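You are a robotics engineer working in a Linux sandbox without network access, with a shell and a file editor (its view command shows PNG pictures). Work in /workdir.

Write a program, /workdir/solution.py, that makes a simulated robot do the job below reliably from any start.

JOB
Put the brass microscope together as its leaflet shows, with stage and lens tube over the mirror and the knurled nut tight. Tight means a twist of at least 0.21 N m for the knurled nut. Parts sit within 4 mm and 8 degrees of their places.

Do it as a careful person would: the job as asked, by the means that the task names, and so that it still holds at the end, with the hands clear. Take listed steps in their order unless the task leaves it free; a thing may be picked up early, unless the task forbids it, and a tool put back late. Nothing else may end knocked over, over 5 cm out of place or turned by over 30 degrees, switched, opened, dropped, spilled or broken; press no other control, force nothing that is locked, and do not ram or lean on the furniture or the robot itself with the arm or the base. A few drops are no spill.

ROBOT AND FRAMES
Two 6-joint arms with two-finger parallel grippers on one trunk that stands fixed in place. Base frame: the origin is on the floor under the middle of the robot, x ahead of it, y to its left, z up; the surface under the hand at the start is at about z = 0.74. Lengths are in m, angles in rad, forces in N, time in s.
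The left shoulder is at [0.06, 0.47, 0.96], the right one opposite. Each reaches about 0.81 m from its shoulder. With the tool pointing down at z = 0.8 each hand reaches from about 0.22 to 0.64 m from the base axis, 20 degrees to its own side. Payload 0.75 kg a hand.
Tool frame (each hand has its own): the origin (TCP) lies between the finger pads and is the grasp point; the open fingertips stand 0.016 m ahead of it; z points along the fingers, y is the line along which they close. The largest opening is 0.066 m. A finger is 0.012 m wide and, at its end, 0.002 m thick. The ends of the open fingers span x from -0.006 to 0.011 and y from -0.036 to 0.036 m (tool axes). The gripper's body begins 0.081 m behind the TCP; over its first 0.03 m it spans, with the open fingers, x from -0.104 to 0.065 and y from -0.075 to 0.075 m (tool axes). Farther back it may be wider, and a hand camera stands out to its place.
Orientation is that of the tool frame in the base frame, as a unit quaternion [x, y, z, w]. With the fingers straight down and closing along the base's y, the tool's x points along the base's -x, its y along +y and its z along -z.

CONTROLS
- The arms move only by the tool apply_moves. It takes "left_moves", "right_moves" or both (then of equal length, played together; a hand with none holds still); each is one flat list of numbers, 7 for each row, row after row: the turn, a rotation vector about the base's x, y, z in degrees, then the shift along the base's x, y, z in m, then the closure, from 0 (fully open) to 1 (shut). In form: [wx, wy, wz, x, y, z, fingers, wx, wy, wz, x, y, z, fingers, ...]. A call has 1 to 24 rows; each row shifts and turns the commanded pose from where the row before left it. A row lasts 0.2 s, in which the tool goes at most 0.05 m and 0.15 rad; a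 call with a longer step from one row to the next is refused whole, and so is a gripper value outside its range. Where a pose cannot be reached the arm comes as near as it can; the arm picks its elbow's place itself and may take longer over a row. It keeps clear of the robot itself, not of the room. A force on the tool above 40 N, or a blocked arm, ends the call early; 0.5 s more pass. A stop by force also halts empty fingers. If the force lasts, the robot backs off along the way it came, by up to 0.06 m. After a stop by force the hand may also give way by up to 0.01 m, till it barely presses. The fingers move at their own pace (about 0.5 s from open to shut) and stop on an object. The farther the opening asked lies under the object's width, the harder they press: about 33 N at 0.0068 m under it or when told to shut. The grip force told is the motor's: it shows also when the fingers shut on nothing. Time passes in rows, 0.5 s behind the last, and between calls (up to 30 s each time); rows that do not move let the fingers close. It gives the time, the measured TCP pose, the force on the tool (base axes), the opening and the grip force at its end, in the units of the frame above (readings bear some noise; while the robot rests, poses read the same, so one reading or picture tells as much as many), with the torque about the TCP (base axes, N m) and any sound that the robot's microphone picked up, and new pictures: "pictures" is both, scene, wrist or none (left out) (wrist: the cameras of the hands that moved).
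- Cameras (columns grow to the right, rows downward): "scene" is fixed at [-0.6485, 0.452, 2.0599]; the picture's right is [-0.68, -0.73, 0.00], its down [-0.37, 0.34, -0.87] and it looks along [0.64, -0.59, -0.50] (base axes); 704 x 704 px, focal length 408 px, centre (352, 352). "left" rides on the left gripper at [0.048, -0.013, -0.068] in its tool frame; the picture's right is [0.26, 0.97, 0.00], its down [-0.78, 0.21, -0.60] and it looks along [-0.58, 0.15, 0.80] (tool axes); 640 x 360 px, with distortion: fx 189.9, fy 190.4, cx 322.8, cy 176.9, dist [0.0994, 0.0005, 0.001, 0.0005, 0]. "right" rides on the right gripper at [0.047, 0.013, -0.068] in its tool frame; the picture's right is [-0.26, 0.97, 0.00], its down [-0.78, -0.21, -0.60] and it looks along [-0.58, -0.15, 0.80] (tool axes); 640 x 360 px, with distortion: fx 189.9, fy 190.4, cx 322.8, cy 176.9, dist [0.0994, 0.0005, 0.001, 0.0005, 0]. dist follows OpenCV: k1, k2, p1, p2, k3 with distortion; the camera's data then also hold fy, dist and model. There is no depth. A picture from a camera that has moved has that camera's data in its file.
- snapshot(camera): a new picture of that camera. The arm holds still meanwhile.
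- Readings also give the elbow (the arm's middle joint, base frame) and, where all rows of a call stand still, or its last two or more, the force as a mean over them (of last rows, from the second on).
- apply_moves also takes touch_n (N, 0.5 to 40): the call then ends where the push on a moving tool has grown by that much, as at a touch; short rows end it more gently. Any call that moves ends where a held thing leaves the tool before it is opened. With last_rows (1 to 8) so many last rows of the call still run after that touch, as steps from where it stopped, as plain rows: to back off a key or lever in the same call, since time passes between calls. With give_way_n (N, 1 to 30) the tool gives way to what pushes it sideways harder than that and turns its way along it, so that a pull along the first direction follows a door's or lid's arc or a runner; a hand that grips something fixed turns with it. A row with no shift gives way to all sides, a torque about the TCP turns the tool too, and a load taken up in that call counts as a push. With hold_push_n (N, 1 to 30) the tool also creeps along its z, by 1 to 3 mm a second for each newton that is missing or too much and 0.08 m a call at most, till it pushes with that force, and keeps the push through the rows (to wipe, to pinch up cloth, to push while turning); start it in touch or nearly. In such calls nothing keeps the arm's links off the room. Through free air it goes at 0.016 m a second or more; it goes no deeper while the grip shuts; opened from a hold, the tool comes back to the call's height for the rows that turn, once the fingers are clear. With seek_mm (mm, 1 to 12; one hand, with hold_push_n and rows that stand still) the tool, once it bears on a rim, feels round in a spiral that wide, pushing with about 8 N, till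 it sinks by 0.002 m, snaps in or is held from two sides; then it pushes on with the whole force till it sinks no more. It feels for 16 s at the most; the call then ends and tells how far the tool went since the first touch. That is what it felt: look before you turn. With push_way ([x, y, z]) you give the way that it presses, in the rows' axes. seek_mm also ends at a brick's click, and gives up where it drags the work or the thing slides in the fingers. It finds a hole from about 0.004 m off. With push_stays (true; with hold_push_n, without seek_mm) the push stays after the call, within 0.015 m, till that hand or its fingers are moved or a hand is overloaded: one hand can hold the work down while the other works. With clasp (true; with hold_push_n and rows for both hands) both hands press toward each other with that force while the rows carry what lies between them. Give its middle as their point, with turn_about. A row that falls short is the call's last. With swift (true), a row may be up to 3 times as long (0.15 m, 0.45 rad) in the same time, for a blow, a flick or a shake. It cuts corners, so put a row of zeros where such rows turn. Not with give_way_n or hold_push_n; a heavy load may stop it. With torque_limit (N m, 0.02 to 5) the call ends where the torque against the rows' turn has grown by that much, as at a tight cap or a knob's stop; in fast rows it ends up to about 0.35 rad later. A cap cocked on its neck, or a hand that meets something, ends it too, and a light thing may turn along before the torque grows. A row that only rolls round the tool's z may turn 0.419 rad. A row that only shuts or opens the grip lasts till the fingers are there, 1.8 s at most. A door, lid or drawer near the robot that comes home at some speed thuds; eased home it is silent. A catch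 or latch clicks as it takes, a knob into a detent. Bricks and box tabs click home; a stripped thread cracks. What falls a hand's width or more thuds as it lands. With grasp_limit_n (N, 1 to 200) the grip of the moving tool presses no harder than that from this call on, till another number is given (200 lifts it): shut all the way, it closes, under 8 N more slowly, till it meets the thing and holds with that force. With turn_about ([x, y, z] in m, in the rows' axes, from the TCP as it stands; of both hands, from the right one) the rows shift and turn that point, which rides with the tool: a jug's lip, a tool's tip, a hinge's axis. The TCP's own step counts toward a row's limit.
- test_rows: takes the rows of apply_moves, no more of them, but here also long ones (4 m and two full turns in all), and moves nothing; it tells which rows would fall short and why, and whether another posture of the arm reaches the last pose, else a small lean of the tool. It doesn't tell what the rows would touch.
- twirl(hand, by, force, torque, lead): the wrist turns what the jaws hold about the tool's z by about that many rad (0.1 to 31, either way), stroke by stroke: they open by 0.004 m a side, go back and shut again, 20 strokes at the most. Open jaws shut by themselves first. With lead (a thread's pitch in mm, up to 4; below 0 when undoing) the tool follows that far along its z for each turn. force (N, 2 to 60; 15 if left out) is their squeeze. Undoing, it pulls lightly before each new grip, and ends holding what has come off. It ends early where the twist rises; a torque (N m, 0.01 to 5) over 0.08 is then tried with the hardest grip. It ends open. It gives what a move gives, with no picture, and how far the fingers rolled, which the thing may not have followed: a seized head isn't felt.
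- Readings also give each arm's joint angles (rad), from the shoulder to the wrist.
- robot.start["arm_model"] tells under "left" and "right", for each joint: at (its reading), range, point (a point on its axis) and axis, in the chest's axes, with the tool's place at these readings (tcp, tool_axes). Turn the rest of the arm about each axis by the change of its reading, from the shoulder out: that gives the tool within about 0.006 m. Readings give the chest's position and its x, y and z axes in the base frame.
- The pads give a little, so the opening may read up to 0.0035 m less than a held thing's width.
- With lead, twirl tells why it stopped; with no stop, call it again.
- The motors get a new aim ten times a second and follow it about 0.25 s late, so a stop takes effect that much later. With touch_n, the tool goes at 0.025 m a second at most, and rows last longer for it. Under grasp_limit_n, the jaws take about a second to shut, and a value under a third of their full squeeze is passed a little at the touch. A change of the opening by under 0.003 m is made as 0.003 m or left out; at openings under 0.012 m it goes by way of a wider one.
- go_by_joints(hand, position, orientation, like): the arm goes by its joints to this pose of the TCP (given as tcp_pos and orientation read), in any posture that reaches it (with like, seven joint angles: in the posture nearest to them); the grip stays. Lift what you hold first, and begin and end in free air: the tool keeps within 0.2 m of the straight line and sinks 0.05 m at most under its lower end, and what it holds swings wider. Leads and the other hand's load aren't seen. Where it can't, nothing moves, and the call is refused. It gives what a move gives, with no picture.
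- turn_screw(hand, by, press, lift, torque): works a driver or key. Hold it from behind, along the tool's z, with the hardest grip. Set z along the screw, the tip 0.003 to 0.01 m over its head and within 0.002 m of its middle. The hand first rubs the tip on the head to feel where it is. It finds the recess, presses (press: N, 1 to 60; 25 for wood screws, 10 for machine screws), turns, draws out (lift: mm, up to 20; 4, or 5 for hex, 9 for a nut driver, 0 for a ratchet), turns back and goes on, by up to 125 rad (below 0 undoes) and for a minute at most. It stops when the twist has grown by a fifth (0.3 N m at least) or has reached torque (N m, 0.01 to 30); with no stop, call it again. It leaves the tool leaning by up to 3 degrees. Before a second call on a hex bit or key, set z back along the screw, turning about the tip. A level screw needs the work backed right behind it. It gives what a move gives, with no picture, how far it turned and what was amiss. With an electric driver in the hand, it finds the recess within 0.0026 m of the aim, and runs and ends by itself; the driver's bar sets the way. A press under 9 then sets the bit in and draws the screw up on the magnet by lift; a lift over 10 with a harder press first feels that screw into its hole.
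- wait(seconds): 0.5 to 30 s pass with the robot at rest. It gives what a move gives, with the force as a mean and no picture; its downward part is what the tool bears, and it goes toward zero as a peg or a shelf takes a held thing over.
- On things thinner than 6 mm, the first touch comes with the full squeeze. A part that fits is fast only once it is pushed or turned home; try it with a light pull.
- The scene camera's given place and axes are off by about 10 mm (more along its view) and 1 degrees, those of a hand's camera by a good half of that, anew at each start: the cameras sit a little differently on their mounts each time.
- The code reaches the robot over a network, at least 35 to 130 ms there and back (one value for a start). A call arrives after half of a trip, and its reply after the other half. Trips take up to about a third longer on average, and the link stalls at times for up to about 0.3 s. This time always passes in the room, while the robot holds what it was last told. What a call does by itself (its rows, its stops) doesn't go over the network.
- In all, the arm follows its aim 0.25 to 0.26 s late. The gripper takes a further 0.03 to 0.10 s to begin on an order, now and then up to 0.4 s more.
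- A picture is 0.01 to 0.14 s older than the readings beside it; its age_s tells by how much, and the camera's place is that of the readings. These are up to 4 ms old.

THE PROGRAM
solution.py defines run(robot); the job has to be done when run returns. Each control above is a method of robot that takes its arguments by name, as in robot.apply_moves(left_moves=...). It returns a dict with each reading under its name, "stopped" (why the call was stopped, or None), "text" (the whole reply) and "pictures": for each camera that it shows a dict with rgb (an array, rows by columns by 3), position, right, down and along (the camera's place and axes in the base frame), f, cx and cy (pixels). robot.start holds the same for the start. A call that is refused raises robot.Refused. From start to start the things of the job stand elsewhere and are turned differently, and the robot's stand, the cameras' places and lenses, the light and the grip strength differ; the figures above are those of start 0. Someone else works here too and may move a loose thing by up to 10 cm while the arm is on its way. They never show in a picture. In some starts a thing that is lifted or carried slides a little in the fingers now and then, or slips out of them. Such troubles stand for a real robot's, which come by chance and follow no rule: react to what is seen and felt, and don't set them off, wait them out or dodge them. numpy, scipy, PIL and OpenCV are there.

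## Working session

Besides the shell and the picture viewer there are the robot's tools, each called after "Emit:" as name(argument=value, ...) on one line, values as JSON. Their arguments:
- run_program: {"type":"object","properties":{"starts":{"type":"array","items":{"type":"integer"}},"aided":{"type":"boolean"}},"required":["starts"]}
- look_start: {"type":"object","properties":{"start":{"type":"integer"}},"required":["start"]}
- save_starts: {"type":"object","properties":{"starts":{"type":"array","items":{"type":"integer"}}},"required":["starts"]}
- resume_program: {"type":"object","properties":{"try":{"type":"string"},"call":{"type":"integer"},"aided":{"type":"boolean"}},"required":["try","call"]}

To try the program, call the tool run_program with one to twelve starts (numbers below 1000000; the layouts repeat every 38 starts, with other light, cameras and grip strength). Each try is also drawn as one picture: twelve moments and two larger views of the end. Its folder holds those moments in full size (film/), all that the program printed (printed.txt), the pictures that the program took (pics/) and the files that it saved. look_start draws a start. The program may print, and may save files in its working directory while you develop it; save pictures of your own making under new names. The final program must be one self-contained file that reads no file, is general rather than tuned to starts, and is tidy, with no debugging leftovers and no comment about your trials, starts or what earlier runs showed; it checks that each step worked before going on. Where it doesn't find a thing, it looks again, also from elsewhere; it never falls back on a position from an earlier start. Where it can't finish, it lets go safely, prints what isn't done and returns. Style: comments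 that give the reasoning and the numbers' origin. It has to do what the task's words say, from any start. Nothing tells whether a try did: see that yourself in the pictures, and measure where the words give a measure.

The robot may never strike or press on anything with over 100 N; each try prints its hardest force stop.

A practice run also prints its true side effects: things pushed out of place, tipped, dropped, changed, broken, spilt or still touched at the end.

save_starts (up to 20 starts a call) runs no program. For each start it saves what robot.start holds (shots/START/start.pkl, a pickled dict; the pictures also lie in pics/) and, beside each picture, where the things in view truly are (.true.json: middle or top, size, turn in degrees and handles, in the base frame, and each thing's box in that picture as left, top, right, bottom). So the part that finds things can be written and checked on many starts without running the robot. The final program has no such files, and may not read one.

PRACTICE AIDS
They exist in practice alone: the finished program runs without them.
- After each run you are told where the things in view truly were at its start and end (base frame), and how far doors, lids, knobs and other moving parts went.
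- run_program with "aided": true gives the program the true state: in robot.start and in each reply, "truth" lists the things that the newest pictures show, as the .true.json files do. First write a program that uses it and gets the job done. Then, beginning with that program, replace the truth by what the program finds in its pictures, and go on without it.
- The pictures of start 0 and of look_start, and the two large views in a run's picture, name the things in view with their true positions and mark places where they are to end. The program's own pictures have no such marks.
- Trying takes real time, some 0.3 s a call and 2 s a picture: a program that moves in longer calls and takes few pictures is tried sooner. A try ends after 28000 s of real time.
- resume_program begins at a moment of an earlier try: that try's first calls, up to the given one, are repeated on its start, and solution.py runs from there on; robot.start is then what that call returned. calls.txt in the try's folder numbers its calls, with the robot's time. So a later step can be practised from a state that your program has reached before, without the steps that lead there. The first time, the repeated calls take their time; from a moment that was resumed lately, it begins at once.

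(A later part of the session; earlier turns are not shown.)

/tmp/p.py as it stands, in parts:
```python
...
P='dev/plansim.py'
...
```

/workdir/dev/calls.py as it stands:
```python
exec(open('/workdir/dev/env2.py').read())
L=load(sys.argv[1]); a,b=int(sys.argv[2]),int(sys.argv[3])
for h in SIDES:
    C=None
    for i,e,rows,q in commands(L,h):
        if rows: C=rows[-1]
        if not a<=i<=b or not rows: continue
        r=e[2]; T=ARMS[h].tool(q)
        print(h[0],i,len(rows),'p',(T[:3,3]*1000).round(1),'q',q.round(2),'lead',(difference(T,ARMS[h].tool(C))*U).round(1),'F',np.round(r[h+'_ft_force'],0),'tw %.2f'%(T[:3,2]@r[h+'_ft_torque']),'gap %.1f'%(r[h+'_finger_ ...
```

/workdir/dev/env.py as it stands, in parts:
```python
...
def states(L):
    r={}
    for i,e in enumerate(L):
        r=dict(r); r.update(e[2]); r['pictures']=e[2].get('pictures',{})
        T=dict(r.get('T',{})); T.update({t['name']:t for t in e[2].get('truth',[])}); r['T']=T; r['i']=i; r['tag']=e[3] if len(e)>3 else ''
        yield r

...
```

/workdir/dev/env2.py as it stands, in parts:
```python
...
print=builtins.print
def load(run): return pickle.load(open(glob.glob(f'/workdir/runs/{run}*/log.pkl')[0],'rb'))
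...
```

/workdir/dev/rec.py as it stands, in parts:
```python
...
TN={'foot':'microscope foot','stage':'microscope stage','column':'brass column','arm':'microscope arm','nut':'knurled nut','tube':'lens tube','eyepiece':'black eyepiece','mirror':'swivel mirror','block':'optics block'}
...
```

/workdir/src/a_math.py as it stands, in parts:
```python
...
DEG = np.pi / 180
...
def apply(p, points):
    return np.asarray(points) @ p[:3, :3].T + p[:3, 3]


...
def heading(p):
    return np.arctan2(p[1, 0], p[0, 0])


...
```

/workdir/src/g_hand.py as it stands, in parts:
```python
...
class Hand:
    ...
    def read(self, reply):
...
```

View /workdir/runs/029_start21/film.png

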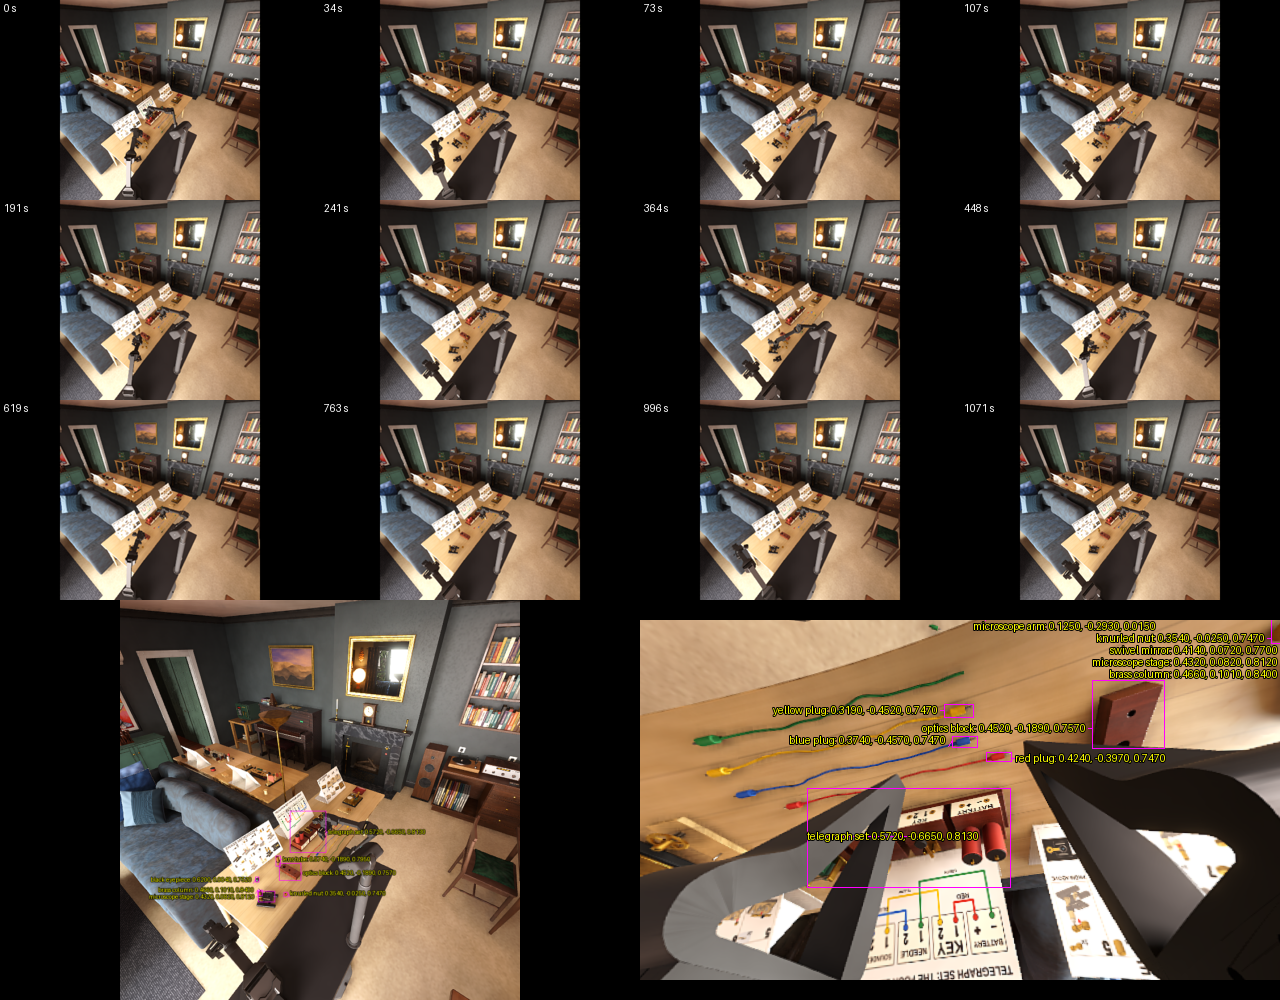

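```bash
cd /workdir; export OMP_NUM_THREADS=1 OPENBLAS_NUM_THREADS=1; python3 dev/over.py /tmp/o.png 2 1.5 100 0 540 300 029_start21:331 029_start21:342 029_start21:367 029_start21:374 029_start21:424 029_start21:474; cat > /tmp/t.py <<'E'
exec(open('/workdir/dev/env2.py').read())
S=pickle.load(open('/workdir/runs/029_start21/states.pkl','rb'))
for s in S:
    if 305<s[0]<480 and s[1]=='right':
        T=s[6]; P=s[3]; a=apply(P['arm'],(0.0321,0,0.012)); f=apply(P['foot'],(0.0431,0,0.074))
        ta=np.array(T[TN['arm']]['centre']); tf=np.array(T[TN['foot']]['centre'])
        print(s[0],s[5],'arm err',(a-ta)*1000,'foot err',(f-tf)*1000,'yaw',round(heading(P['arm'])/DEG+90-T[TN['arm']]['yaw']),round(heading(P['foot'])/DEG+90-T[TN['foot']]['yaw']),'tilt',round(np.arccos(P['arm'][2,2])/DEG),T[TN['arm']]['tilt'])
E
python3 /tmp/t.py
```

```text
313 ['block', 'arm', 'nut', None, None, None] arm err [ 6.97 -6.45  0.1 ] foot err [ 9.88 -6.69  0.35] yaw -1 -1 tilt 0 0
318 ['block', 'arm', None, None] arm err [ 6.98 -6.44  0.09] foot err [ 9.88 -6.69  0.35] yaw -1 -1 tilt 0 0
332 [] arm err [1.97 0.6  0.1 ] foot err [ 9.88 -6.69  0.35] yaw -3 -1 tilt 0 0
338 [] arm err [2.23 0.62 0.51] foot err [ 9.88 -6.69  0.35] yaw -2 -1 tilt 1 1
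341 [] arm err [ 17.68 -12.26   0.9 ] foot err [ 9.88 -6.69  0.35] yaw -3 -1 tilt 1 1
361 [] arm err [ 17.76 -12.52   0.79] foot err [ 9.8  -6.07  0.18] yaw -2 -1 tilt 1 1
366 [] arm err [ 17.89 -12.17   0.5 ] foot err [ 9.8  -6.07  0.18] yaw -2 -1 tilt 0 1
373 [] arm err [ 18.75 -11.8    0.91] foot err [ 9.8  -6.07  0.18] yaw -2 -1 tilt 1 1
384 [] arm err [ 17.98 -12.39   1.17] foot err [ 9.8  -6.07  0.18] yaw -2 -1 tilt 1 1
395 [] arm err [ 17.75 -11.66   0.85] foot err [ 9.8  -6.07  0.18] yaw -2 -1 tilt 1 1
406 [] arm err [ 17.85 -12.58   1.  ] foot err [ 9.8  -6.07  0.18] yaw -2 -1 tilt 1 1
415 [] arm err [ 17.52 -13.21   1.19] foot err [ 9.8  -6.07  0.18] yaw -2 -1 tilt 1 1
417 [] arm err [ 18.53 -12.17   0.64] foot err [ 9.8  -6.07  0.18] yaw -2 -1 tilt 1 1
424 [] arm err [ 17.73 -12.62   0.8 ] foot err [ 9.8  -6.07  0.18] yaw -2 -1 tilt 0 0
431 [] arm err [ 18.5  -12.4    0.78] foot err [ 9.8  -6.07  0.18] yaw -2 -1 tilt 1 1
442 [] arm err [ 18.39 -12.31   0.98] foot err [ 9.8  -6.07  0.18] yaw -2 -1 tilt 1 1
453 [] arm err [ 17.74 -12.74   1.11] foot err [ 9.8  -6.07  0.18] yaw -2 -1 tilt 0 1
464 [] arm err [ 18.33 -12.2    0.97] foot err [ 9.8  -6.07  0.18] yaw -2 -1 tilt 0 1
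473 [] arm err [ 17.74 -12.56   0.84] foot err [ 9.8  -6.07  0.18] yaw -2 -1 tilt 0 1
```

View /tmp/o.png

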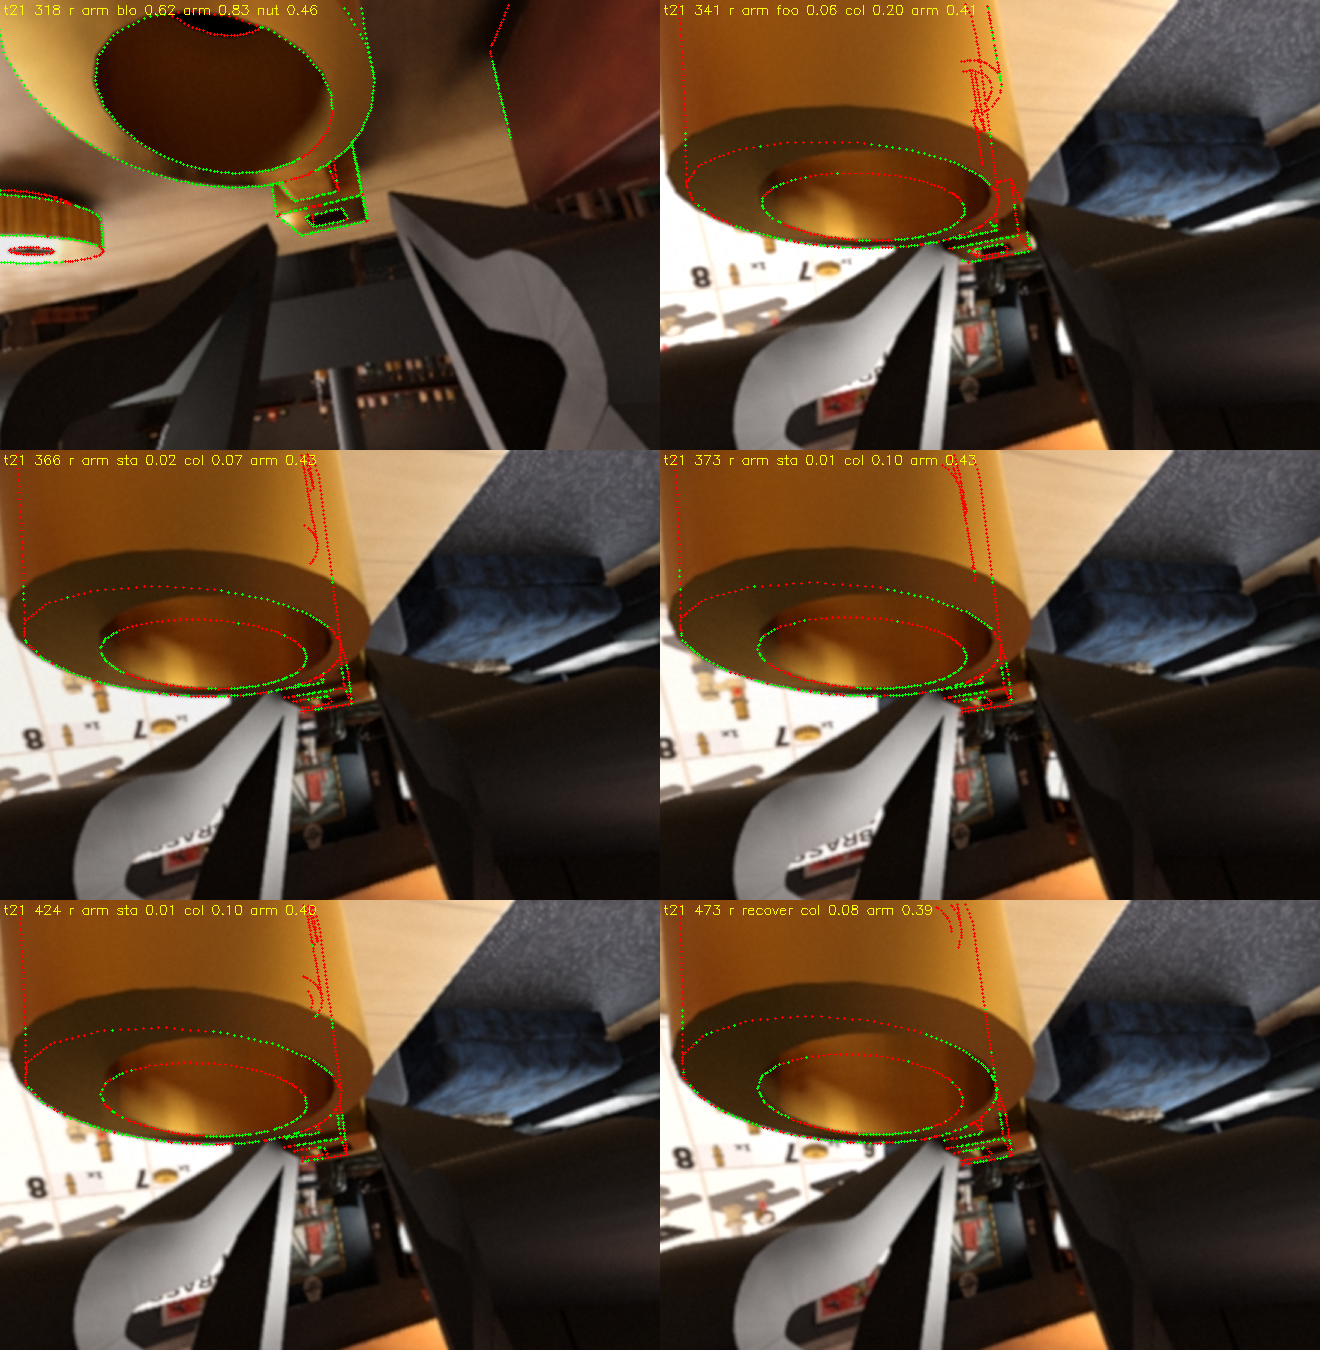

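```bash
cd /workdir; export OMP_NUM_THREADS=1 OPENBLAS_NUM_THREADS=1; grep -A200 "^MOVE 724" runs/029_start16/dbg.txt | grep -v cand | awk 'NR<45' | cut -c1-210; python3 dev/calls.py 029_start16 726 743 | cut -c1-170; python3 dev/over.py /tmp/o.png 3 1 100 0 540 300 029_start16:728 029_start16:734 029_start16:805 029_start16:838 029_start16:850 029_start16:866 029_start16:893 029_start16:897 029_start16:1009
```

```text
MOVE 724 right eyepiece seat lean 30 [   0.11   -0.36   13.03 -285.56  117.53  173.8 ]
TROUBLE 741 the fingers didn't get round the eyepiece [eyepiece [0.603, -0.095, 0.757] -10 t0]
   STOP 741 apply_moves None ["row 1 (row 1: the arm can't take that pose from this posture; short by 0.0 m and 0.087 rad)"]
TROUBLE 742 the right arm didn't reach a pose on its way
MOVE 766 right eyepiece seat lean 30 [   0.07   -0.2    11.11 -284.9   117.34  173.84]
TROUBLE 805 the tube isn't where it was [tube [0.319, 0.021, 0.879] -1 t0]
TROUBLE 820 the block no longer shows where it was [block [0.468, -0.129, 0.757] -67 t0]
MOVE 833 right eyepiece seat lean 30 [ 14.27 -28.1   56.13  67.83 476.18 -41.54]
      853 0 [ 18.7   -5.89 -20.14] [0. 0. 0.] push 4.0
      854 0 [ 15.9   -0.85 -35.5 ] [0. 0. 0.] push 2.0
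      855 0 [ 12.45   4.36 -56.99] [0. 0. 0.] push 2.0
      856 0 [  7.64   3.71 -79.96] [0. 0. 0.] push 2.0
      857 0 [   7.47    0.84 -102.64] [0. 0. 0.] push 2.0
      858 0 [   2.01   -5.26 -107.37] [0. 0. 0.] push 2.0
      859 0 [   2.99   -3.05 -108.63] [0. 0. 0.] push 2.7
      860 0 [   2.19   -1.7  -108.88] [0. 0. 0.] push 5.6
  rests [  -0.61    0.05  -15.11    1.96   -2.16 -108.01] [eyepiece [0.281, 0.034, 0.752] -63 t77]
MOVE 872 left eyepiece seat lean 35 [ -0.65   0.24 -59.89   2.54  -1.58 108.01]
TROUBLE 875 the eyepiece isn't where it was [eyepiece [0.281, 0.034, 0.752] -63 t77]
MOVE 889 left eyepiece seat lean 35 [ -0.41  -0.07 -30.46   2.01  -0.99 110.88]
TROUBLE 901 the fingers missed the eyepiece [eyepiece [0.287, 0.009, 0.752] 72 t77]
MOVE 920 right eyepiece seat lean 30 [  2.64   1.35  59.32   3.43  -1.91 113.8 ]
TROUBLE 945 the fingers didn't get round the eyepiece [eyepiece [0.287, 0.011, 0.752] 62 t77]
MOVE 970 left eyepiece seat lean 40 [  1.88  -4.1  -75.26   0.17  -2.3  113.38]
   STOP 982 apply_moves stopped in row 3 (left hand): the held thing left the tool; the commanded pose is now the measured one []
TROUBLE 983 the eyepiece slipped out of the fingers [eyepiece [0.285, 0.013, 0.752] 50 t77]
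MOVE 1003 right eyepiece seat lean 55 [  3.66  -1.46   3.37   3.92  -1.3  117.65]
   STOP 1010 apply_moves stopped in row 2 (right hand): the force on the tool passed its limit at 41 N (the readings are from after the stop); the commanded pose is now the measured one []
TROUBLE 1011 the right hand was stopped: stopped in row 2 (right hand): the force on the tool passed its limit at 41 N (the readings are from after the stop); the commanded pose is now the measured one
MOVE 1017 left eyepiece seat lean 40 [ 10.29  -5.04 -56.61   2.83  -5.03 125.71]
   STOP 1025 apply_moves stopped in row 2 (left hand): the force on the tool passed its limit at 40 N (the readings are from after the stop); the commanded pose is now the measured one []
TROUBLE 1026 the left hand was stopped: stopped in row 2 (left hand): the force on the tool passed its limit at 40 N (the readings are from after the stop); the commanded pose is now the measured one
MOVE 1032 left eyepiece seat lean 40 [ 10.36  -5.36 -56.58   2.97  -3.48 124.58]
   STOP 1038 apply_moves stopped in row 3 (left hand): the force on the tool passed its limit at 40 N (the readings are from after the stop); the commanded pose is now the measured one []
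TROUBLE 1039 the left hand was stopped: stopped in row 3 (left hand): the force on the tool passed its limit at 40 N (the readings are from after the stop); the commanded pose is now the measured one
GIVEUP no hand can bring the eyepiece to its place ['eyepiece'] True
r 726 1 p [604.8 -99.8 823.1] q [ 0.56  0.92  0.99  0.21  0.71 -0.3 ] lead [-0.6 -0.7 -0.2  0.1  1.9  0.2] F [1. 0. 2.] tw -0.02 gap 41.8 P  
r 727 2 p [ 604.9 -101.   812.9] q [ 0.56  0.93  1.    0.21  0.68 -0.3 ] lead [-0.6 -0.5 -0.3 -0.1  3.8  0.4] F [-0. -1.  2.] tw 0.01 gap 41.8   
r 728 2 p [ 602.3 -101.   798.9] q [ 0.56  0.95  1.    0.2   0.67 -0.29] lead [-0.4 -1.2 -0.5  2.2  5.8  4.7] F [-5. -4.  2.] tw -0.04 gap 41.8   
r 729 2 p [603.6 -98.8 791.6] q [ 0.56  0.97  0.99  0.19  0.66 -0.27] lead [-0.4 -1.3 -0.3  2.3  6.2  5. ] F [-8. -5.  3.] tw 0.02 gap 41.8   
r 730 1 p [603.7 -98.7 791.5] q [ 0.56  0.98  0.99  0.19  0.66 -0.27] lead [-0.4 -1.4 -0.3  2.2  6.1  5.1] F [-7. -5.  4.] tw -0.02 gap 41.8 P  
r 731 2 p [605.8 -97.7 789.3] q [ 0.56  0.98  0.99  0.19  0.65 -0.27] lead [-0.7 -1.   0.1  0.2  5.3  0.9] F [-4. -3.  3.] tw 0.02 gap 41.8   
r 732 2 p [607.7 -95.8 786.6] q [ 0.57  0.99  0.99  0.19  0.62 -0.28] lead [-1.2  0.1  0.3 -2.9  3.1 -5.7] F [3. 0. 5.] tw 0.04 gap 41.8   
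r 733 2 p [607.2 -95.8 786.3] q [ 0.57  0.99  0.99  0.2   0.63 -0.29] lead [ -1.6   0.6   0.3  -5.1   1.5 -11. ] F [-2. -2.  7.] tw 0.19 gap 41.7   
r 734 2 p [607.4 -96.  786.3] q [ 0.56  0.99  0.98  0.2   0.63 -0.29] lead [ -2.1   1.2   0.5  -7.5  -0.  -16.3] F [-1. -1. 10.] tw 0.15 gap 41.7   
r 735 2 p [607.4 -96.  786.2] q [ 0.56  0.99  0.99  0.2   0.63 -0.29] lead [ -2.8   1.7   0.8  -9.9  -1.5 -21.5] F [ 3.  2. 10.] tw 0.26 gap 41.7   
r 736 1 p [607.1 -96.2 786.1] q [ 0.56  0.99  0.98  0.2   0.63 -0.29] lead [ -3.2   2.    1.  -12.   -2.9 -25.4] F [ 1.  1. 12.] tw 0.35 gap 41.7   
r 737 1 p [605.4 -97.2 786. ] q [ 0.56  0.99  0.99  0.19  0.64 -0.29] lead [ -3.2   2.1   1.  -12.4  -3.3 -25.3] F [ 3.  2. 12.] tw 0.33 gap 41.8   
r 738 1 p [605.2 -97.3 786. ] q [ 0.56  0.99  0.99  0.19  0.64 -0.29] lead [ -3.2   2.3   0.9 -13.2  -3.9 -25.3] F [11.  7. 11.] tw 0.31 gap 41.7   
r 739 1 p [605.2 -97.3 786. ] q [ 0.56  0.99  0.99  0.19  0.64 -0.29] lead [ -3.3   2.5   0.9 -13.2  -4.5 -25.3] F [ 9.  6. 12.] tw 0.36 gap 41.7   
r 740 1 p [604.9 -97.5 785.9] q [ 0.56  0.99  0.99  0.19  0.64 -0.28] lead [ -3.4   2.5   1.  -12.9  -4.9 -25.2] F [11.  6. 12.] tw 0.27 gap 41.7   
r 741 2 p [605.8 -97.9 786.4] q [ 0.56  0.99  0.99  0.2   0.64 -0.29] lead [ -3.5   2.7   0.9 -13.8  -4.5 -25.7] F [ 3.  1. -0.] tw 0.00 gap 49.9   
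r 742 2 p [605.9 -98.4 786.6] q [ 0.56  0.99  0.99  0.19  0.64 -0.29] lead [ -3.4   2.6   1.  -13.9  -4.  -25.9] F [3. 0. 1.] tw -0.04 gap 57.9   
r 743 5 p [ 601.6 -103.2  785.7] q [ 0.56  0.93  1.12  0.24  0.5  -0.32] lead [-4.9  4.1  2.1 -6.1  3.1 -2.7] F [9. 5. 3.] tw 0.28 gap 57.8   
```

View /tmp/o.png

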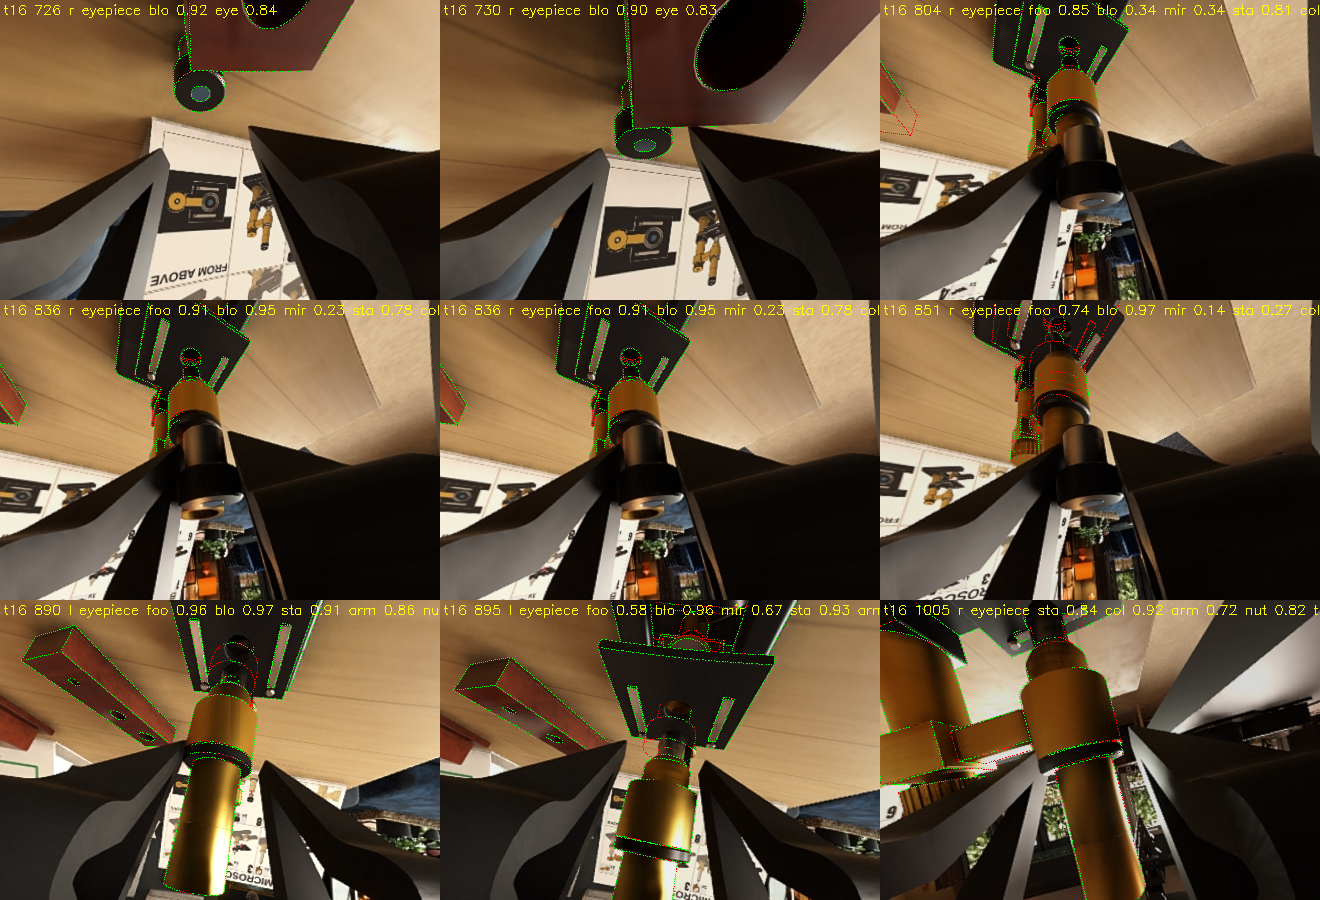

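```bash
cd /workdir; export OMP_NUM_THREADS=1 OPENBLAS_NUM_THREADS=1; sed -n '742,748p' runs/029_start16/calls.txt; grep -n "go_by" runs/029_start16/calls.txt; python3 dev/calls.py 029_start16 743 853 | cut -c1-150 | awk '$2<752 || ($2>765 && $2%3==0 && $2<806) || $2>832'; cat > /tmp/t.py <<'E'
exec(open('/workdir/dev/env2.py').read())
L=load('029_start16')
for i in (740,741,742): print(L[i][0],{k:(np.round(v,4).tolist() if k.endswith('moves') else v) for k,v in L[i][1].items()},L[i][2]['text'][-420:])
E
python3 /tmp/t.py
```

```text
742 1171.2 s apply_moves
743 1173.0 s apply_moves
744 1174.4 s apply_moves
745 1176.0 s apply_moves
746 1177.4 s apply_moves
747 1179.1 s apply_moves
748 1180.1 s apply_moves
752:752 1184.3 s go_by_joints
l 833 21 p [ 279.   446.1 1034.9] q [ 0.06 -0.46  2.1   0.06  1.49  0.05] lead [ 1.4  0.  -0.4 -4.8 -1.4 -8.5] F [ 4. -1.  1.] tw -0.11 gap 65.8   
r 743 5 p [ 601.6 -103.2  785.7] q [ 0.56  0.93  1.12  0.24  0.5  -0.32] lead [-4.9  4.1  2.1 -6.1  3.1 -2.7] F [9. 5. 3.] tw 0.28 gap 57.8   
r 744 3 p [ 594.9 -103.1  787.4] q [ 0.57  0.94  1.07  0.2   0.62 -0.31] lead [-3.6  2.9  1.2  3.5  6.3  6.7] F [-7. -5.  2.] tw -0.02 gap 57.9   
r 745 4 p [601.6 -98.7 801.5] q [ 0.57  0.95  1.    0.19  0.67 -0.28] lead [-3.3  2.6  1.   4.3  5.3  7.4] F [-9. -6.  3.] tw -0.05 gap 57.9   
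r 746 3 p [601.4 -97.3 804.7] q [ 0.57  0.95  0.99  0.19  0.69 -0.28] lead [-3.2  1.8  1.   5.7  4.2 17.9] F [-2. -1. -1.] tw 0.05 gap 57.9   
r 747 4 p [602.4 -97.9 818.1] q [ 0.57  0.93  0.99  0.18  0.71 -0.27] lead [-3.   1.5  1.   4.2  4.2 23. ] F [ 8.  3. -3.] tw -0.03 gap 57.9   
r 748 1 p [603.7 -97.2 820. ] q [ 0.57  0.93  0.99  0.18  0.7  -0.27] lead [-3.   1.6  1.   3.   3.5 21.1] F [10.  7. -3.] tw 0.02 gap 57.9   
r 749 1 p [603.2 -97.7 819.9] q [ 0.57  0.92  1.    0.18  0.7  -0.27] lead [-3.   1.6  1.1  3.5  3.5 21.2] F [10.  7. -2.] tw 0.01 gap 57.9   
r 750 1 p [603.2 -97.7 820.1] q [ 0.57  0.92  1.    0.18  0.69 -0.27] lead [-3.   1.6  1.1  3.5  3.3 21. ] F [ 9.  6. -2.] tw -0.00 gap 57.9   
r 751 1 p [602.8 -97.7 820.2] q [ 0.57  0.92  1.    0.18  0.69 -0.27] lead [-3.   1.6  1.2  3.9  3.2 20.9] F [ 9.  6. -3.] tw 0.02 gap 57.9   
r 768 1 p [ 592.8 -105.8  786.5] q [ 0.56  0.92  1.12  0.24  0.57 -0.35] lead [-4.3  2.4  2.4 -1.9  4.4 10.2] F [-2. -2. 13.] tw 0.15 gap 41.8 P  
r 771 1 p [601.7 -99.6 773.9] q [ 0.56  1.    1.    0.23  0.64 -0.36] lead [-2.4  0.3  1.6  5.2 10.1 28.3] F [-6. -5.  6.] tw 0.03 gap 41.8   
r 774 1 p [602.8 -95.8 772. ] q [ 0.56  1.01  1.    0.23  0.61 -0.36] lead [-2.7  1.1  1.2  4.1  4.7 30.2] F [2. 2. 2.] tw 0.06 gap 41.8   
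r 777 1 p [601.4 -96.8 771.4] q [ 0.56  1.    1.01  0.24  0.61 -0.36] lead [-3.   0.7  1.6  5.5  2.5 30.8] F [7. 6. 2.] tw 0.21 gap 41.8   
r 780 3 p [603.9 -97.1 769.7] q [ 0.56  1.01  1.02  0.24  0.58 -0.37] lead [-3.7  1.6  1.3  3.1  0.7 17.7] F [2. 1. 7.] tw 0.16 gap 41.8   
r 783 1 p [602.7 -97.9 768.4] q [ 0.56  1.02  0.99  0.23  0.63 -0.36] lead [-3.6  1.4  1.4  4.3  0.7 19. ] F [-5. -2.  8.] tw 0.15 gap 42.0   
r 786 1 p [604.5 -98.4 767.1] q [ 0.56  1.02  1.    0.24  0.61 -0.36] lead [-3.8  1.4  1.7  2.5  1.3 20.3] F [5. 4. 7.] tw 0.23 gap 41.8   
r 789 2 p [603.2 -99.  764.9] q [ 0.56  1.02  0.99  0.23  0.61 -0.37] lead [-3.3  1.6  1.4  3.8  2.6 22.5] F [-3. -1.  7.] tw 0.10 gap 22.9   
r 792 2 p [604.2 -98.6 764.4] q [ 0.56  1.02  0.99  0.23  0.6  -0.37] lead [-3.4  1.9  1.5  1.1  2.2 15. ] F [ 0.  0. 10.] tw 0.02 gap 22.9   
r 795 3 p [ 597.1 -101.8  764.8] q [ 0.56  1.01  1.    0.22  0.65 -0.37] lead [-2.1 -0.2  1.3  7.4  6.3 39.6] F [3. 2. 0.] tw 0.00 gap 22.9   
r 798 1 p [593.3 -99.9 770. ] q [ 0.57  0.98  1.06  0.22  0.59 -0.36] lead [-1.1 -1.2  1.4 10.8 10.8 49.4] F [ 3.  2. -3.] tw -0.05 gap 22.9   
r 801 1 p [593.6 -98.3 770. ] q [ 0.57  0.98  1.06  0.24  0.58 -0.38] lead [-1.6 -1.   1.3 10.5  9.  49.4] F [ 6.  5. -4.] tw 0.05 gap 22.9 P  
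r 804 1 p [294.6   5.9 934.8] q [ 1.13  0.34  1.62 -0.08  0.67  0.21] lead [-0.8 -0.1  1.3  4.7  6.  39.8] F [ 2.  5. -2.] tw -0.08 gap 22.8 P  
r 834 24 p [298.6   0.8 929.3] q [ 1.12  0.35  1.61 -0.06  0.71  0.19] lead [-1.3 -0.2  1.4  5.7 10.2 32.2] F [-3. -5. -1.] tw -0.06 gap 22.8   
r 835 3 p [294.7   6.5 928. ] q [ 1.13  0.36  1.6  -0.06  0.71  0.2 ] lead [-1.4 -0.   1.4  6.4  9.4 32.9] F [-3. -6. -0.] tw 0.05 gap 22.8   
r 836 1 p [294.7   6.7 928.1] q [ 1.13  0.36  1.6  -0.06  0.7   0.2 ] lead [-1.5 -0.1  1.5  6.4  9.2 32.8] F [-3. -5. -1.] tw 0.00 gap 22.8 P  
r 837 4 p [292.5  10.7 915.9] q [ 1.14  0.37  1.66 -0.09  0.59  0.23] lead [-2.2  0.4  1.3  4.   6.  26.9] F [1. 0. 2.] tw -0.07 gap 22.8   
r 838 2 p [290.2   8.9 918. ] q [ 1.14  0.37  1.64 -0.07  0.64  0.21] lead [-1.8 -0.1  1.1  9.6  8.4 33.4] F [-2. -5. -0.] tw 0.03 gap 22.8   
r 839 2 p [292.9  12.  925.4] q [ 1.14  0.37  1.61 -0.07  0.67  0.21] lead [-1.6 -0.4  1.1 10.2  8.6 34.5] F [-3. -6. -0.] tw 0.12 gap 22.8   
r 840 2 p [293.7  12.  928.5] q [ 1.14  0.37  1.59 -0.07  0.69  0.21] lead [-0.5 -1.   1.1 12.7 10.6 39.9] F [-5. -9. -3.] tw 0.15 gap 22.8   
r 841 2 p [295.4  13.6 930.4] q [ 1.14  0.37  1.59 -0.08  0.68  0.21] lead [ 0.3 -1.2  0.9 14.3 10.9 46.5] F [-6. -7. -3.] tw 0.15 gap 22.8   
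r 842 2 p [297.8  16.1 933.3] q [ 1.13  0.37  1.58 -0.07  0.67  0.19] lead [ 0.8 -1.6  0.7 15.3 10.3 52.2] F [-4. -5. -4.] tw 0.07 gap 22.8   
r 843 1 p [300.   19.9 937.1] q [ 1.13  0.37  1.58 -0.08  0.65  0.19] lead [ 0.1 -1.2  0.3 13.   6.5 48.4] F [-1.  3. -3.] tw 0.01 gap 22.8   
r 844 1 p [299.8  20.  937.3] q [ 1.13  0.37  1.58 -0.09  0.65  0.21] lead [-0.2 -0.9  0.4 13.2  6.2 48.2] F [-2. -0. -4.] tw 0.04 gap 22.6   
r 845 1 p [297.4  19.1 937. ] q [ 1.14  0.36  1.58 -0.09  0.66  0.22] lead [-0.  -0.8  0.5 15.6  6.8 48.5] F [-4. -3. -4.] tw 0.05 gap 22.6   
r 846 1 p [295.   19.1 936.7] q [ 1.14  0.36  1.58 -0.07  0.67  0.21] lead [ 0.1 -1.4  0.4 18.   7.1 48.8] F [-6. -5. -4.] tw 0.10 gap 22.6   
r 847 1 p [296.3  19.1 937.7] q [ 1.14  0.36  1.58 -0.08  0.67  0.21] lead [ 0.2 -1.6  0.5 16.7  7.4 47.8] F [-4. -4. -4.] tw 0.10 gap 22.6   
r 848 1 p [297.   19.4 938.2] q [ 1.14  0.36  1.58 -0.09  0.67  0.21] lead [ 0.3 -1.5  0.5 16.   7.1 47.3] F [-3. -2. -3.] tw 0.09 gap 22.6   
r 849 1 p [297.2  19.5 938.5] q [ 1.14  0.36  1.58 -0.09  0.67  0.21] lead [ 0.3 -1.4  0.5 15.8  7.  47. ] F [-4. -2. -2.] tw 0.10 gap 22.6   
r 850 1 p [297.2  19.6 938.7] q [ 1.14  0.36  1.58 -0.09  0.67  0.21] lead [ 0.3 -1.4  0.5 15.8  6.9 46.8] F [-3. -2. -3.] tw 0.13 gap 22.6   
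r 851 1 p [297.3  19.7 939. ] q [ 1.14  0.36  1.58 -0.09  0.67  0.21] lead [ 0.3 -1.4  0.5 15.7  6.8 46.5] F [-4. -3. -3.] tw 0.08 gap 22.6 P  
r 852 9 p [297.5  25.4 917. ] q [ 1.14  0.4   1.61 -0.1   0.57  0.23] lead [-2.5  0.1  0.1 16.5  0.6 23.8] F [-6. -1.  6.] tw -0.03 gap 22.6   
r 853 6 p [284.2  27.1 903.1] q [ 1.16  0.41  1.65 -0.06  0.53  0.24] lead [-3.1  0.5  0.5 14.7 -0.7 17.7] F [-6. -5. 13.] tw 0.00 gap 22.6   
apply_moves {'right_moves': [-0.0635, 0.1809, -0.0332, 0.0, -0.0006, -0.0, 0.3591], 'pictures': 'none'} 0.111, 0.245]
right_ft_force: [10.7, 5.8, 11.6]
right_ft_torque: [0.14, 0.23, -0.16]
right_finger_gap: 0.0417
right_gripper_force: 0.1
right_joint angles: [0.564, 0.99, 0.0, 0.986, 0.194, 0.644, -0.286]
right_elbow: [0.2991, -0.3182, 1.075]
right joints allow a turn about the tool's z of: [3.316, -2.618]
chest position: [-0.0, 0.0001, 0.96]
chest axes: [[1.0, 0.0, 0.0001], [0.0, 1.0, -0.0001], [-0.0001, 0.0001, 1.0]]
apply_moves {'right_moves': [0.0, -0.0, 0.0, 0.0, 0.0, 0.0, 0.247, 0.0, 0.0, 0.0, 0.0, 0.0, 0.0, 0.247], 'pictures': 'none'} ght_joint angles: [0.564, 0.988, 0.0, 0.988, 0.197, 0.641, -0.29]
right_elbow: [0.3001, -0.3189, 1.0749]
right hand out of reach, approached as far as the arm can: row 1 (row 1: the arm can't take that pose from this posture; short by 0.0 m and 0.087 rad)
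right joints allow a turn about the tool's z of: [3.316, -2.793]
chest position: [0.0001, 0.0, 0.96]
chest axes: [[1.0, 0.0, 0.0], [0.0, 1.0, 0.0], [0.0, 0.0, 1.0]]
apply_moves {'right_moves': [0.0, -0.0, 0.0, -0.0, -0.0, -0.0, 0.1227, 0.0, 0.0, 0.0, 0.0, 0.0, 0.0, 0.1227], 'pictures': 'none'} orce: [2.7, 0.0, 1.0]
right_mean force: [-0.84, -0.95, 0.92]
right_ft_torque: [-0.05, 0.05, 0.05]
right_finger_gap: 0.0579
right_gripper_force: 0.0
right_joint angles: [0.562, 0.988, 0.0, 0.986, 0.195, 0.644, -0.288]
right_elbow: [0.3001, -0.3189, 1.0749]
right joints allow a turn about the tool's z of: [3.316, -2.793]
chest position: [0.0001, 0.0, 0.96]
chest axes: [[1.0, 0.0, 0.0], [0.0, 1.0, 0.0], [0.0, 0.0, 1.0]]
```

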